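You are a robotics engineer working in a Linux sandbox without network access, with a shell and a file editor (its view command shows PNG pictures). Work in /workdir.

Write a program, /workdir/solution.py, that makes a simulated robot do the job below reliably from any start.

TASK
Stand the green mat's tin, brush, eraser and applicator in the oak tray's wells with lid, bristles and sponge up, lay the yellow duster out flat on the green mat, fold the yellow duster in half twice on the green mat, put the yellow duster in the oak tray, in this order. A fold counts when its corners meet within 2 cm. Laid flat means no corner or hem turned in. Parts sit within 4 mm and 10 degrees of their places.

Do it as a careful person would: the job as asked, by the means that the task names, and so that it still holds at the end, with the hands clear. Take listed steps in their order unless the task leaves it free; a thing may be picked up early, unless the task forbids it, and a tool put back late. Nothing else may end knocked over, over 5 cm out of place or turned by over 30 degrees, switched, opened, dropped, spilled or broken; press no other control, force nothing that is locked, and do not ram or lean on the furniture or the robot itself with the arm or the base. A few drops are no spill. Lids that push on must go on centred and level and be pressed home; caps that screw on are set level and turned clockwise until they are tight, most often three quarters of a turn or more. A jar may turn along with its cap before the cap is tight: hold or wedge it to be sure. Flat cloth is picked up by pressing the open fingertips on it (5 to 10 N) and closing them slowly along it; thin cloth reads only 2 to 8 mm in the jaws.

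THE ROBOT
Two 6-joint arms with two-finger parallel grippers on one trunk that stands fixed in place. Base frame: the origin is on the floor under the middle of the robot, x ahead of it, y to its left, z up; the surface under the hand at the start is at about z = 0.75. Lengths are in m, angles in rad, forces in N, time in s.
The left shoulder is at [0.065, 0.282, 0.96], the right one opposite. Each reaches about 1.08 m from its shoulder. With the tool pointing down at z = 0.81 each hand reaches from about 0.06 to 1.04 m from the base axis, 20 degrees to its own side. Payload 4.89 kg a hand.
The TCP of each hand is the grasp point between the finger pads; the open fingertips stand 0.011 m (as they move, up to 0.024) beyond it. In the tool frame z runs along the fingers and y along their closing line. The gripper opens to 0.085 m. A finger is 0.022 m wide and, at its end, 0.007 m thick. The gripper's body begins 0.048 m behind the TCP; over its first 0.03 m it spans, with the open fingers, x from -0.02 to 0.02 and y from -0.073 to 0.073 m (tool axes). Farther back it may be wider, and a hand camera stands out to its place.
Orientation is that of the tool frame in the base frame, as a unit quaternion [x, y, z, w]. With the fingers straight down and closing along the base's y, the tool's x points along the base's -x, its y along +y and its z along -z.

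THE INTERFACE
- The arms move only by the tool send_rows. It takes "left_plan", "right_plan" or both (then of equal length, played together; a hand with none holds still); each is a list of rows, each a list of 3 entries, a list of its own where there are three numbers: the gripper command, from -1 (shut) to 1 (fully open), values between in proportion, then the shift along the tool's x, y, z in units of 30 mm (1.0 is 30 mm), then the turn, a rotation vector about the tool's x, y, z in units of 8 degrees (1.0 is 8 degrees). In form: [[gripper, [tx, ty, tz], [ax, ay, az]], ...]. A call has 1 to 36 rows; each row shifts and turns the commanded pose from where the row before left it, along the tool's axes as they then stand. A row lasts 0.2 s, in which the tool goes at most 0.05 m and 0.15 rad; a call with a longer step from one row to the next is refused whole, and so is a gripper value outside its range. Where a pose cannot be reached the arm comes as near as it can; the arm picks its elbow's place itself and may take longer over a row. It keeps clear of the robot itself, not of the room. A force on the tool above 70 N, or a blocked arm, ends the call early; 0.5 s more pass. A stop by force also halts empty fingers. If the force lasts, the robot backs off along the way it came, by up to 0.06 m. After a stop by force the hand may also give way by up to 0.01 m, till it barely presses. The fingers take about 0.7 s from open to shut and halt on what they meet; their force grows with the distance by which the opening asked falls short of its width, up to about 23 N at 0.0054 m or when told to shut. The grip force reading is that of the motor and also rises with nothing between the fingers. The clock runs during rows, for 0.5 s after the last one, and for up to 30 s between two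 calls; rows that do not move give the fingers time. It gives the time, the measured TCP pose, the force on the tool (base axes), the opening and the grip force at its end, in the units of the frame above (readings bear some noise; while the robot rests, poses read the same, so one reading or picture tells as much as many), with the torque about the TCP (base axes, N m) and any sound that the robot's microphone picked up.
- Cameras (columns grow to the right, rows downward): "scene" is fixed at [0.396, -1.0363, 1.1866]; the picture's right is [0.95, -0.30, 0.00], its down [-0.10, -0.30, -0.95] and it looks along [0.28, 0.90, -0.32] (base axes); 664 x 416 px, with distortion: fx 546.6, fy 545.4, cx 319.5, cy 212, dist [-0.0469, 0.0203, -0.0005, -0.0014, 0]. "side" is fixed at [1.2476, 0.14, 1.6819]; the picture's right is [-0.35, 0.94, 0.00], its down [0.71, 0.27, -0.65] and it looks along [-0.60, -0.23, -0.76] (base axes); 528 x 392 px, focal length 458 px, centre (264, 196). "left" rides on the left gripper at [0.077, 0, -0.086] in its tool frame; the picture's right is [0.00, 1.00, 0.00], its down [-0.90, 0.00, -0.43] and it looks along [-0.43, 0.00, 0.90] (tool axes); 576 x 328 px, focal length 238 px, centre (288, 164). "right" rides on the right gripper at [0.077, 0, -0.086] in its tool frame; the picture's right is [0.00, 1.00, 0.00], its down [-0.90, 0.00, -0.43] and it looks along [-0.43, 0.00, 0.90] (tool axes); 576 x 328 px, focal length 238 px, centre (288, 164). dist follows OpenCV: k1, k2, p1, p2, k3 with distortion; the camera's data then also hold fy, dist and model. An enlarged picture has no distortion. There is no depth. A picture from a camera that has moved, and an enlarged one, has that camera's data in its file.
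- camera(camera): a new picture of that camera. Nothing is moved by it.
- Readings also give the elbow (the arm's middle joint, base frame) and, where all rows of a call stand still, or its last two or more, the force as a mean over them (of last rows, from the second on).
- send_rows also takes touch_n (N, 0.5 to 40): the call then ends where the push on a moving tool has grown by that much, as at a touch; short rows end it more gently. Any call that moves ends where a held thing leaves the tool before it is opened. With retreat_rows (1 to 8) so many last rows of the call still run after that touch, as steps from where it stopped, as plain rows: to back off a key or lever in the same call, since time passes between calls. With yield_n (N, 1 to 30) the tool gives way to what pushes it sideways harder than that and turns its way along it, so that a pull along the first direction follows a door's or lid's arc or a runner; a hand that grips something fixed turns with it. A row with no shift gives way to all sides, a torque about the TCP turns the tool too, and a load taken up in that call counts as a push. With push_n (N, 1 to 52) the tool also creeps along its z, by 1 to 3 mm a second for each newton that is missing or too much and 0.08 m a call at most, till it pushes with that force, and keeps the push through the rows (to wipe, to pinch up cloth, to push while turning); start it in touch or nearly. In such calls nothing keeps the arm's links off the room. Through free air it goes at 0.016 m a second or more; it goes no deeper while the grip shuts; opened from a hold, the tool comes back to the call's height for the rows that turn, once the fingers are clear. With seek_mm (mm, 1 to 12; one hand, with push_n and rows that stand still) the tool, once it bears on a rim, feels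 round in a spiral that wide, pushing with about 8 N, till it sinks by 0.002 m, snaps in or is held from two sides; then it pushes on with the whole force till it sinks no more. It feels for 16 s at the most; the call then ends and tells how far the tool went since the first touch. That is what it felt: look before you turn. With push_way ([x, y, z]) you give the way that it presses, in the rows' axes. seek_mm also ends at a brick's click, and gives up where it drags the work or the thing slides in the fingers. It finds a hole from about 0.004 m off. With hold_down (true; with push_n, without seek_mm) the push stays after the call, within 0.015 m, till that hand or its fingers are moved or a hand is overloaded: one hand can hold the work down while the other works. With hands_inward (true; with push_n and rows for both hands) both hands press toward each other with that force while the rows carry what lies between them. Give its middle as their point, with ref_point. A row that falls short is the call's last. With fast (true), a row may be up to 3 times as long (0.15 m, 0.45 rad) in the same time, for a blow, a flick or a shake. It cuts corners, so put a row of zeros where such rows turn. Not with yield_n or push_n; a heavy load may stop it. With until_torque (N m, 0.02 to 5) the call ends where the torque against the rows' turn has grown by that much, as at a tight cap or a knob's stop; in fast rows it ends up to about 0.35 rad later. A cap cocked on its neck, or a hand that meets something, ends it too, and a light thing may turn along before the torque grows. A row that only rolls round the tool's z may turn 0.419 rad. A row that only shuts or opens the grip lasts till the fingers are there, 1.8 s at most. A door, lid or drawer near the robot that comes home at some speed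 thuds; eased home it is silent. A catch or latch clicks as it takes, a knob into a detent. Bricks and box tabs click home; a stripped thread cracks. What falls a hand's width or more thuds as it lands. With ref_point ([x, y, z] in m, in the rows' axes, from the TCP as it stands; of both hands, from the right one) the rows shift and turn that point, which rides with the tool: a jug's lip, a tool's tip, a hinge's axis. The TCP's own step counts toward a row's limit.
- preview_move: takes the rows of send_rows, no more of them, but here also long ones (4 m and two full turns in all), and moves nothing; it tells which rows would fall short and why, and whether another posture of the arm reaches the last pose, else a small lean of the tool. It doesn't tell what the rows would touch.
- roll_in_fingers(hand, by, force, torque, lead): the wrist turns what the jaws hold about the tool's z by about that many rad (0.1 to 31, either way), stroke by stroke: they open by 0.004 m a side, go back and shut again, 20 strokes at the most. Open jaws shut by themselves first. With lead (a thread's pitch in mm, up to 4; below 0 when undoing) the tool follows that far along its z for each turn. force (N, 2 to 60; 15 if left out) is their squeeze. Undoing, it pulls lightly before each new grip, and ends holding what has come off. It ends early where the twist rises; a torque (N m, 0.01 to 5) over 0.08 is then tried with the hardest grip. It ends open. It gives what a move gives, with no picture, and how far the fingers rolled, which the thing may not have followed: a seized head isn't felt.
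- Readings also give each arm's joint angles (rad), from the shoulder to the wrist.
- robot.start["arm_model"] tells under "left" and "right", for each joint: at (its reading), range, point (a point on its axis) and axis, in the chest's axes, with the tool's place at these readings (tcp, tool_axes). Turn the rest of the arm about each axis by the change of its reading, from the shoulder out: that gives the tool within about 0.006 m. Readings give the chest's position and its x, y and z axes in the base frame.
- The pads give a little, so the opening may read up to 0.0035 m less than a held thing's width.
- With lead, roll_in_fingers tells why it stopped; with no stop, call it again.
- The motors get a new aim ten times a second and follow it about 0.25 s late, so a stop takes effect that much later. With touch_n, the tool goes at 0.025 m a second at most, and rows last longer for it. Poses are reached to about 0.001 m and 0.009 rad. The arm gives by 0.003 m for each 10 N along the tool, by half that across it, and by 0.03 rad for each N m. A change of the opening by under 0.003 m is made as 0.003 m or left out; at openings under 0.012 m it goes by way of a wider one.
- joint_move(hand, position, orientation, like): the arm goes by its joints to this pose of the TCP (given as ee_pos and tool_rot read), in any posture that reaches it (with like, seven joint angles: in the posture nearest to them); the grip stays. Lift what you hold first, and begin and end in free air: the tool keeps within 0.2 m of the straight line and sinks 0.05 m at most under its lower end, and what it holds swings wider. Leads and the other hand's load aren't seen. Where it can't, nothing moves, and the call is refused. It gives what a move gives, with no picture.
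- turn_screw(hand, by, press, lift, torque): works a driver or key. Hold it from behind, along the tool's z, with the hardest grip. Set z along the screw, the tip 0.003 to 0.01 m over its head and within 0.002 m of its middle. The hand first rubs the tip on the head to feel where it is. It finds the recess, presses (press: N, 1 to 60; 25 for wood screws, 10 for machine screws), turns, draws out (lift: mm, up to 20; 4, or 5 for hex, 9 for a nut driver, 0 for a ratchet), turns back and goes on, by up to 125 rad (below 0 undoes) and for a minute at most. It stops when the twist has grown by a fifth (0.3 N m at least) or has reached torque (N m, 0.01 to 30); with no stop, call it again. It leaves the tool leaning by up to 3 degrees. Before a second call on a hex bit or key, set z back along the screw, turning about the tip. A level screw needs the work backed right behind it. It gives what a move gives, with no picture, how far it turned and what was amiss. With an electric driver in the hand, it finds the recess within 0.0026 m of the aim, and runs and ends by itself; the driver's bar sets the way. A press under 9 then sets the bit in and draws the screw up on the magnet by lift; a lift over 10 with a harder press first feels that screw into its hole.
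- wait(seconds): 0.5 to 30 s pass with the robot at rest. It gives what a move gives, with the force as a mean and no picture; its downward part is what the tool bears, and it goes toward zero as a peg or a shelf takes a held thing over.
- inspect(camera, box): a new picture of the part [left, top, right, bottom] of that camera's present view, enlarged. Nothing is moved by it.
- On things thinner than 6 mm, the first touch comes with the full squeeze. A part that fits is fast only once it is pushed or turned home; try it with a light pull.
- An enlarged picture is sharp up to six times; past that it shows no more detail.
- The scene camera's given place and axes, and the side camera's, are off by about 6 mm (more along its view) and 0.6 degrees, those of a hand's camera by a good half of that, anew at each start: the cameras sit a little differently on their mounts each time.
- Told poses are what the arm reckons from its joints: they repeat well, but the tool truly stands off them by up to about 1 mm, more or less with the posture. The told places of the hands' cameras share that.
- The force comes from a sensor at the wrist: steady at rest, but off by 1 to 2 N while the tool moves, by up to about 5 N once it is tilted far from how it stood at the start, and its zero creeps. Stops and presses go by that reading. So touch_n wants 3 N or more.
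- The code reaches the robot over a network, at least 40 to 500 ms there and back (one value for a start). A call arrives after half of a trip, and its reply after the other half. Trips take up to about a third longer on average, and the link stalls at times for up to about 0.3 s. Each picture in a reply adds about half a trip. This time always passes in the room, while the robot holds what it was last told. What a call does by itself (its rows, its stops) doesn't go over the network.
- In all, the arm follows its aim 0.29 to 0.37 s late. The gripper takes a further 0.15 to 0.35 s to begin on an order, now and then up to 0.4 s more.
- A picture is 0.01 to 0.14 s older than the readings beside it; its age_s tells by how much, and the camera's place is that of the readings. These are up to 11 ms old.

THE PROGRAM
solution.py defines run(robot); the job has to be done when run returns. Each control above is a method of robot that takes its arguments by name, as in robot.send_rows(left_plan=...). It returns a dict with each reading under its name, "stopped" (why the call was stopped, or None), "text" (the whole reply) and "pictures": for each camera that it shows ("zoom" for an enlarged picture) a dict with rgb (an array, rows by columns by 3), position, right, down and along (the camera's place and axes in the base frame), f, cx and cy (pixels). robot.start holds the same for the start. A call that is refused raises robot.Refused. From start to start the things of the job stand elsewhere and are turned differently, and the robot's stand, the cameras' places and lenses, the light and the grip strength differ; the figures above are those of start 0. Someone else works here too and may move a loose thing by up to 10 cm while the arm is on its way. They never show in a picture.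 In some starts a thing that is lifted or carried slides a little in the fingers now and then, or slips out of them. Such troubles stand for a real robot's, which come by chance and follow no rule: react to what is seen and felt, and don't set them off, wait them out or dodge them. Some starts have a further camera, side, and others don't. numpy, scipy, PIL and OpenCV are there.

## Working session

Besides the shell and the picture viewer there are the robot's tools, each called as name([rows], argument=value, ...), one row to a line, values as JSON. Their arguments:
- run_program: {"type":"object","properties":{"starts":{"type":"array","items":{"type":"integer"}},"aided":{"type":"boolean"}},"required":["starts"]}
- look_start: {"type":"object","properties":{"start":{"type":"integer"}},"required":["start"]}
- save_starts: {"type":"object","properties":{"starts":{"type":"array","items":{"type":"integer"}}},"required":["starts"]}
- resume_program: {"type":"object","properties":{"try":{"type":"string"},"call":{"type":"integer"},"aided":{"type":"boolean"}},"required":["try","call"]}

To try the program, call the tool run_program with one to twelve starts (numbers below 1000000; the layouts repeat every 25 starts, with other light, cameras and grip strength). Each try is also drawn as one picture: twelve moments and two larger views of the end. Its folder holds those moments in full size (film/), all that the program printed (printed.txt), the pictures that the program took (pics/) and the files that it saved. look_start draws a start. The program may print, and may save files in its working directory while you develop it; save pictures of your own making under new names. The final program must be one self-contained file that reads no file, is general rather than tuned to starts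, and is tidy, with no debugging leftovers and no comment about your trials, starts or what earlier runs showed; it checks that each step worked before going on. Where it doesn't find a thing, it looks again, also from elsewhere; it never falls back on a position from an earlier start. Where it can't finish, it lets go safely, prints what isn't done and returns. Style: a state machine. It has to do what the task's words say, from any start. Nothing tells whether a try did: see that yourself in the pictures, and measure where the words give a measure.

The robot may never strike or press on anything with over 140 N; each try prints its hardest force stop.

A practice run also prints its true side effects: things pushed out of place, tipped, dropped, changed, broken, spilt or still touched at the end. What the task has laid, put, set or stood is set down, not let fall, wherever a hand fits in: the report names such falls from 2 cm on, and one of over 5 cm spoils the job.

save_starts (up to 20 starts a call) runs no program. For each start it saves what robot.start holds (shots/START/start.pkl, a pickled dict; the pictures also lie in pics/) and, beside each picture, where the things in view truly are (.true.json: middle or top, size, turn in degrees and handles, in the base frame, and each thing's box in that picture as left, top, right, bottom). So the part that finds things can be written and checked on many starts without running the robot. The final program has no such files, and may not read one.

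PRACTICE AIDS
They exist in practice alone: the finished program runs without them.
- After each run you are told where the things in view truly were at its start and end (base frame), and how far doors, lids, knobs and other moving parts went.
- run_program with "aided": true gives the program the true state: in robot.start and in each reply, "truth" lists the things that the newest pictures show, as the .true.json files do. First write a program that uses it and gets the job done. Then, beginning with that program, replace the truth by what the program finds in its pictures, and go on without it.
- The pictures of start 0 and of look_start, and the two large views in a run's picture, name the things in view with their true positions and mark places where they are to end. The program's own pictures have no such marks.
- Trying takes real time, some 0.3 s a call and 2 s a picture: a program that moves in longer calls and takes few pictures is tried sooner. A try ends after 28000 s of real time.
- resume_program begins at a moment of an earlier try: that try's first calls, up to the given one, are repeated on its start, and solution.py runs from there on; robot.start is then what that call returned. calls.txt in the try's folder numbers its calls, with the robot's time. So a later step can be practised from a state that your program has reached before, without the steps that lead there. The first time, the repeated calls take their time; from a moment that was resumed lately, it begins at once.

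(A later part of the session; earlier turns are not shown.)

```bash
cd /workdir; ls; ls dev; wc -l dev/p*.py
```

```text
dev
dev_bak_ctx5
dev_bak_ctx7
pics
runs
shots
solution.py
start0
tools_show.py
__pycache__
base.py
build.py
cam.py
dbg.py
e1.py
e10.py
e11.py
e2.py
e3.py
e4.py
e5.py
e6.py
e7.py
e8.py
e9.py
ed.py
kin.py
mont.py
off.py
offc.py
p1_motion.py
p2_vision.py
p3_shapes.py
p4_eyes.py
p5_kit.py
p6_outline.py
p7_cloth.py
p8_duster.py
p9_job.py
pc.py
pic.py
queue
rs.py
show.py
x.py
  183 dev/p1_motion.py
  152 dev/p2_vision.py
  187 dev/p3_shapes.py
   89 dev/p4_eyes.py
  246 dev/p5_kit.py
  100 dev/p6_outline.py
  175 dev/p7_cloth.py
  370 dev/p8_duster.py
  165 dev/p9_job.py
   40 dev/pc.py
    8 dev/pic.py
 1715 total
```

```bash
cd /workdir/dev; cat p1_motion.py p2_vision.py
```

```text
import math

import cv2
import numpy as np
from scipy import ndimage, optimize
from scipy.spatial.transform import Rotation

# ---------------------------------------------------------------- geometry

HANDS = ("left", "right")
OTHER = {"left": "right", "right": "left"}
SIDE = {"left": 1.0, "right": -1.0}
SHOULDER = {h: np.array([0.06, 0.42 * SIDE[h], 0.96]) for h in HANDS}
WRIST_OFFSET, WRIST_LINK, TOOL_LENGTH = 0.134, 0.100, 0.242
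MAX_SPAN = 0.800            # shoulder to wrist, a little short of a straight elbow
MAX_ROLL = 2.95             # of the last joint
OPEN = 0.085
UP = np.array([0.0, 0.0, 1.0])
CAMERA_AT = np.array([0.077, 0.0, -0.086])
CAMERA_AXES = Rotation.from_euler("zy", [math.pi / 2, -0.445]).as_matrix()   # right, down, along
CAMERA_PITCH = 0.445  # build: drop


def unit(v):
    v = np.asarray(v, float)
    return v / max(np.linalg.norm(v), 1e-12)


def heading(v):
    return math.atan2(v[1], v[0])


def along(angle):
    return np.array([math.cos(angle), math.sin(angle)])


def across(v):
    return np.array([-v[1], v[0]])


def at(xy, z):
    return np.array([xy[0], xy[1], z])


def wrap(angle, period=2 * math.pi):
    return (angle + period / 2) % period - period / 2


def apart(a, b):
    return float(np.linalg.norm(np.asarray(a) - np.asarray(b)))


def turn(rotvec):
    return Rotation.from_rotvec(rotvec).as_matrix()


def tool(yaw=0.0, lean=(0.0, 0.0)):
    """Fingers down, camera behind the heading `yaw`, then the tips leant along `lean` (rad)."""
    return turn([lean[1], -lean[0], 0.0]) @ turn(UP * yaw) @ np.diag([-1.0, 1.0, -1.0])


def fingertip(gap):
    """How far the fingertips stand beyond the TCP at this opening."""
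    return float(np.interp(gap, [0, 0.02, 0.04, 0.06, OPEN], [0.0239, 0.0241, 0.0222, 0.0187, 0.011]))


def posture(hand, p, rot):
    """Shoulder-to-wrist span, last joint's angle and distance from the wrist's singularity."""
    w = p - TOOL_LENGTH * rot[:, 2] - SHOULDER[hand]
    swing = heading(w) + SIDE[hand] * math.asin(min(1.0, WRIST_OFFSET / math.hypot(w[0], w[1])))
    ahead, normal = at(along(swing), 0), at(across(along(swing)), 0)
    link = np.cross(rot[:, 2], normal)
    freedom = np.linalg.norm(link)
    elbow_side = w - WRIST_LINK * link / freedom
    roll = math.atan2(link @ rot[:, 1], -link @ rot[:, 0])
    return math.hypot(elbow_side @ ahead, elbow_side[2]), roll, freedom


def reachable(hand, p, rot):
    span, roll, freedom = posture(hand, p, rot)
    return 0.2 < span <= MAX_SPAN and abs(roll) <= MAX_ROLL and freedom > 0.3


def outward(hand, p):
    return unit((np.asarray(p)[:2] - SHOULDER[hand][:2]))


def reaching(hand, p, yaw, lean=(0.0, 0.0)):
    """The tool's axes for `yaw` and `lean`, leant outward as far as it takes to reach p."""
    for extra in np.arange(0.0, 1.5, 0.02):
        rot = tool(yaw, np.asarray(lean) + extra * outward(hand, p))
        if posture(hand, p, rot)[0] <= MAX_SPAN:
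            break
    return rot


def segment(hand, start, goal, step, rows=None):
    """Poses on the straight way between two poses, rolling the way that the last joint allows."""
    (p, rot), (q, end) = start, goal
    axis = np.cross(rot[:, 2], end[:, 2])
    swing = unit(axis) * math.atan2(np.linalg.norm(axis), rot[:, 2] @ end[:, 2])
    rest = (turn(swing) @ rot).T @ end
    twist = math.atan2(rest[1, 0], rest[0, 0])
    rolled = posture(hand, q, end)[1] - posture(hand, p, rot)[1]
    twist += 2 * math.pi * round((rolled - twist) / (2 * math.pi))
    angle = math.hypot(np.linalg.norm(swing), twist)
    n = rows or max(1, math.ceil(apart(p, q) / step), math.ceil(angle / 0.14))
    return [(p + (q - p) * k / n, turn(swing * k / n) @ rot @ turn(UP * twist * k / n))
            for k in range(1, n + 1)]


# ---------------------------------------------------------------- the robot

class Setback(Exception):
    """A step did not turn out as planned."""


class Rig:
    """Absolute moves and pictures on top of the robot's relative rows."""

    def __init__(self, robot):
        self.robot = robot
        self.reply = robot.start
        self.aim = {h: self.pose(h) for h in HANDS}
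        self.asked = {h: min(OPEN, self.gap(h)) for h in HANDS}

    def pose(self, hand):
        return (np.array(self.reply[hand + "_ee_pos"], float),
                Rotation.from_quat(self.reply[hand + "_tool_rot"]).as_matrix())

    def gap(self, hand):
        return float(self.reply[hand + "_finger_gap"])

    def force(self, hand):
        return np.array(self.reply[hand + "_wrist_force"], float)

    def play(self, paths, gaps=None, **options):
        """Run lists of poses (and openings), one row each; returns why it stopped, or None."""
        count = max(len(path) for path in paths.values())
        for first in range(0, count, 36):
            plans = {}
            for hand, path in paths.items():
                plans[hand + "_plan"] = plan = []
                for k in range(first, min(first + 36, count)):
                    (p, rot), (q, end) = self.aim[hand], path[min(k, len(path) - 1)]
                    if gaps and hand in gaps:
                        self.asked[hand] = gaps[hand][min(k, len(gaps[hand]) - 1)]
                    plan.append([float(np.clip(2 * self.asked[hand] / OPEN - 1, -1, 1)),
                                 (rot.T @ (q - p) / 0.03).tolist(),
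                                 (Rotation.from_matrix(rot.T @ end).as_rotvec() / math.radians(8)).tolist()])
                    self.aim[hand] = (q, end)
            self.reply = self.robot.send_rows(**plans, **options)
            stopped = self.reply["stopped"]
            for hand in paths:
                if stopped or "push_n" in options or apart(self.aim[hand][0], self.pose(hand)[0]) > 0.006:
                    self.aim[hand] = self.pose(hand)
            if stopped:
                return stopped
        return None

    def route(self, ways, step=0.045):
        """Rows through each hand's list of poses; the hands pass their poses together."""
        paths = {hand: [] for hand in ways}
        for k in range(max(len(poses) for poses in ways.values())):
            legs = {hand: (paths[hand][-1] if paths[hand] else self.aim[hand], poses[min(k, len(poses) - 1)])
                    for hand, poses in ways.items()}
            rows = max(len(segment(hand, *leg, step)) for hand, leg in legs.items())
            for hand, leg in legs.items():
                paths[hand] += segment(hand, *leg, step, rows)
        return paths

    def go(self, hand, *poses, step=0.045, gap=None, **options):
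        return self.play(self.route({hand: poses}, step), None if gap is None else {hand: [gap]}, **options)

    def fingers(self, hands, gaps):
        return self.play({h: [self.aim[h]] * len(gaps) for h in hands}, {h: gaps for h in hands})

    def settle(self, hand, pose):
        """Brings the hand to a pose and takes out most of what the arm sags by."""
        self.go(hand, pose, pose, pose, pose)
        miss = pose[0] - self.pose(hand)[0]
        if 0.0005 < np.linalg.norm(miss) < 0.006:
            self.go(hand, *[(pose[0] + 0.7 * miss, pose[1])] * 3)
from p1_motion import *  # build: drop


# ---------------------------------------------------------------- pictures

class Picture:
    """A hand camera's picture. `error` is the shift and turn by which the camera sits off its mount."""

    def __init__(self, data, error, balance=1.0, gap=OPEN):
        self.rgb = np.asarray(data["rgb"], np.float32)[..., :3] * np.float32(balance)
        self.f, self.middle = data["f"], np.array([data["cx"], data["cy"]])
        self.told = np.array(data["position"]), np.column_stack([data[k] for k in ("right", "down", "along")])
        self.correct(error)
        self.free = np.zeros(self.rgb.shape[:2], np.uint8)
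        self.free[1:-1, 1:-1] = 1
        tip, inner = fingertip(gap) + 0.005, gap / 2 - 0.005
        pad = [(x, y, z) for x in (-0.016, 0.016) for y in (inner, inner + 0.023) for z in (tip, tip - 0.045)]
        link = [(x, y, z) for x in (-0.02, 0.02) for y, z in ((inner + 0.036, tip - 0.033), (0.085, -0.045))]
        for side in (-1, 1):
            for part in (pad, link + pad[1::2]):
                local = (np.array(part) * [1, side, 1] - CAMERA_AT) @ CAMERA_AXES
                corners = np.int32(self.middle + self.f * local[:, :2] / local[:, 2:])
                cv2.fillConvexPoly(self.free, cv2.convexHull(corners), 0)

    def correct(self, error):
        position, axes = self.told
        self.position, self.axes = position + axes @ error[:3], axes @ turn(error[3:])

    def pixels(self, points):
        local = (np.asarray(points) - self.position) @ self.axes
        return self.middle + self.f * local[..., :2] / np.maximum(local[..., 2:], 1e-3)

    def rays(self, pixels):
        flat = (np.asarray(pixels) - self.middle) / self.f
        return np.concatenate([flat, np.ones_like(flat[..., :1])], -1) @ self.axes.T

    def ground(self, pixels, z):
        rays = self.rays(pixels)
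        return self.position + rays * ((z - self.position[2]) / rays[..., 2])[..., None]

    def sample(self, points):
        """Colours at a grid of points, and which of these are in view, past the fingers."""
        columns, rows = np.moveaxis(np.clip(self.pixels(points) - 0.5, -9, 9999).astype(np.float32), -1, 0)
        return (cv2.remap(self.rgb, columns, rows, cv2.INTER_LINEAR, borderMode=cv2.BORDER_REPLICATE),
                cv2.remap(self.free, columns, rows, cv2.INTER_NEAREST) > 0)


def white_balance(rgb):
    """Channel gains that make a room's commonest tint, that of its table, walls and floor, grey."""
    level = np.log(cv2.blur(rgb, (5, 5))[:200:3, ::3].reshape(-1, 3) + 4.0)
    tints, tint = level - level[:, 1:2], np.zeros(3)
    for window in (0.25, 0.15, 0.1, 0.1):
        tint = np.median(tints[np.abs(tints - tint).max(1) < window], 0)
    return np.exp(-tint)


def tints(rgb):
    """The log ratios of red and of blue to green, which the light changes little, and the green itself."""
    red, green, blue = np.moveaxis(np.log(cv2.GaussianBlur(rgb, (0, 0), 0.8) + 4.0), -1, 0)
    return red - green, blue - green, np.exp(green)


def is_yellow(warm, cool):
    return (cool < -0.58) & (warm > -0.05) & (warm < 0.5) & (cool + warm < -0.4)


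class Chart:
    """Pictures laid out from above on the level z, sorted by colour; rows run along x, columns along y."""

    def __init__(self, pictures, centre, half, z, cell):
        self.origin, self.cell, self.z = np.asarray(centre)[:2] - half, cell, z
        shape = np.round(2 * np.ones(2) * half / cell).astype(int) + 1
        self.xy = self.place(np.moveaxis(np.indices(shape), 0, -1))
        self.rgb, self.seen = np.zeros((*shape, 3), np.float32), np.zeros(shape, bool)
        for picture in pictures:
            rgb, seen = picture.sample(np.dstack([self.xy, np.full(shape, z)]))
            self.rgb[~self.seen] = rgb[~self.seen]
            self.seen |= seen
        seen, (warm, cool, light) = self.seen, tints(self.rgb)
        self.warm, self.cool, self.light = warm, cool, light
        self.green = seen & (warm < -0.11) & (cool < 0.0)
        self.red = seen & (warm > 0.55) & (cool > -0.35)
        self.yellow = seen & is_yellow(warm, cool)
        self.wood = seen & (warm > 0.11) & (warm < 0.55) & (cool < -0.18) & ~self.yellow
        self.grey = seen & (warm > -0.11) & (warm < 0.16) & (np.abs(cool + 0.03) < 0.2)
        usual = np.median(light[self.green]) if self.green.sum() > 200 else 80.0
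        dim = cv2.GaussianBlur(light, (0, 0), 0.002 / cell) < 1.15 * usual
        darkest = cv2.erode(np.where(self.grey, cv2.blur(light, (3, 3)), 255), self.disc(0.012))
        self.pale = self.grey & (light > min(1.6 * usual, 200))
        self.black = self.grey & (light < 1.3 * darkest) & (light < 1.4 * usual)
        self.bare = self.green | (self.grey & dim)

    @property
    def bristly(self):
        level = np.uint8(40 * np.log(self.rgb[..., 1] + 8))
        window = 2 * round(0.0045 / self.cell) + 1
        rough = cv2.GaussianBlur(25 * np.float32(cv2.absdiff(level, cv2.medianBlur(level, window))), (0, 0), window / 6)
        return self.seen & (cv2.medianBlur(np.uint8(np.clip(rough, 0, 255)), window) > 45) & ~self.green & ~self.red

    def place(self, index):
        return self.origin + self.cell * np.asarray(index, float)

    def value(self, layer, xy):
        index = np.moveaxis((np.asarray(xy) - self.origin) / self.cell, -1, 0)
        flat = ndimage.map_coordinates(layer.astype(np.float32), index.reshape(2, -1), order=1)
        return flat.reshape(index.shape[1:])

    def disc(self, radius):
        size = 2 * max(1, round(radius / self.cell)) + 1
        return cv2.getStructuringElement(cv2.MORPH_ELLIPSE, (size, size))

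    def blobs(self, mask, close=0.0, trim=0.0):
        """The mask's filled patches, with gaps closed and thin parts trimmed, the largest first."""
        mask = mask.astype(np.uint8)
        if close:
            mask = cv2.morphologyEx(mask, cv2.MORPH_CLOSE, self.disc(close))
        mask = ndimage.binary_fill_holes(mask).astype(np.uint8)
        if trim:
            mask = cv2.morphologyEx(mask, cv2.MORPH_OPEN, self.disc(trim))
        labels, count = ndimage.label(mask)
        order = np.argsort(-np.bincount(labels.ravel())[1:])[:12]
        return [Blob(self, labels == k + 1) for k in order] if count else []


class Blob:
    """A patch of a chart, with its outline and the smallest rectangle round it."""

    def __init__(self, chart, mask):
        self.chart, self.mask = chart, mask
        self.area = float(mask.sum()) * chart.cell ** 2
        self.centre = chart.xy[mask].mean(0)
        contour = max(cv2.findContours(mask.astype(np.uint8), cv2.RETR_EXTERNAL, cv2.CHAIN_APPROX_NONE)[0], key=len)
        self.outline = chart.place(contour[:, 0, ::-1])
        box = chart.place(cv2.boxPoints(cv2.minAreaRect(contour))[:, ::-1])
        short, long = sorted([box[1] - box[0], box[2] - box[1]], key=np.linalg.norm)
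        self.frame = Frame(box.mean(0), heading(long))
        self.length, self.width = (float(np.linalg.norm(side)) + chart.cell for side in (long, short))
        self.whole = bool(ndimage.binary_erosion(chart.seen, iterations=2)[mask].all())


class Frame:
    """A place and heading on the table."""

    def __init__(self, centre, angle):
        self.centre, self.angle = np.array(centre, float), float(angle)
        self.axes = np.array([along(angle), across(along(angle))])

    def out(self, local):
        return self.centre + np.asarray(local) @ self.axes

    def into(self, xy):
        return (np.asarray(xy) - self.centre) @ self.axes.T
```

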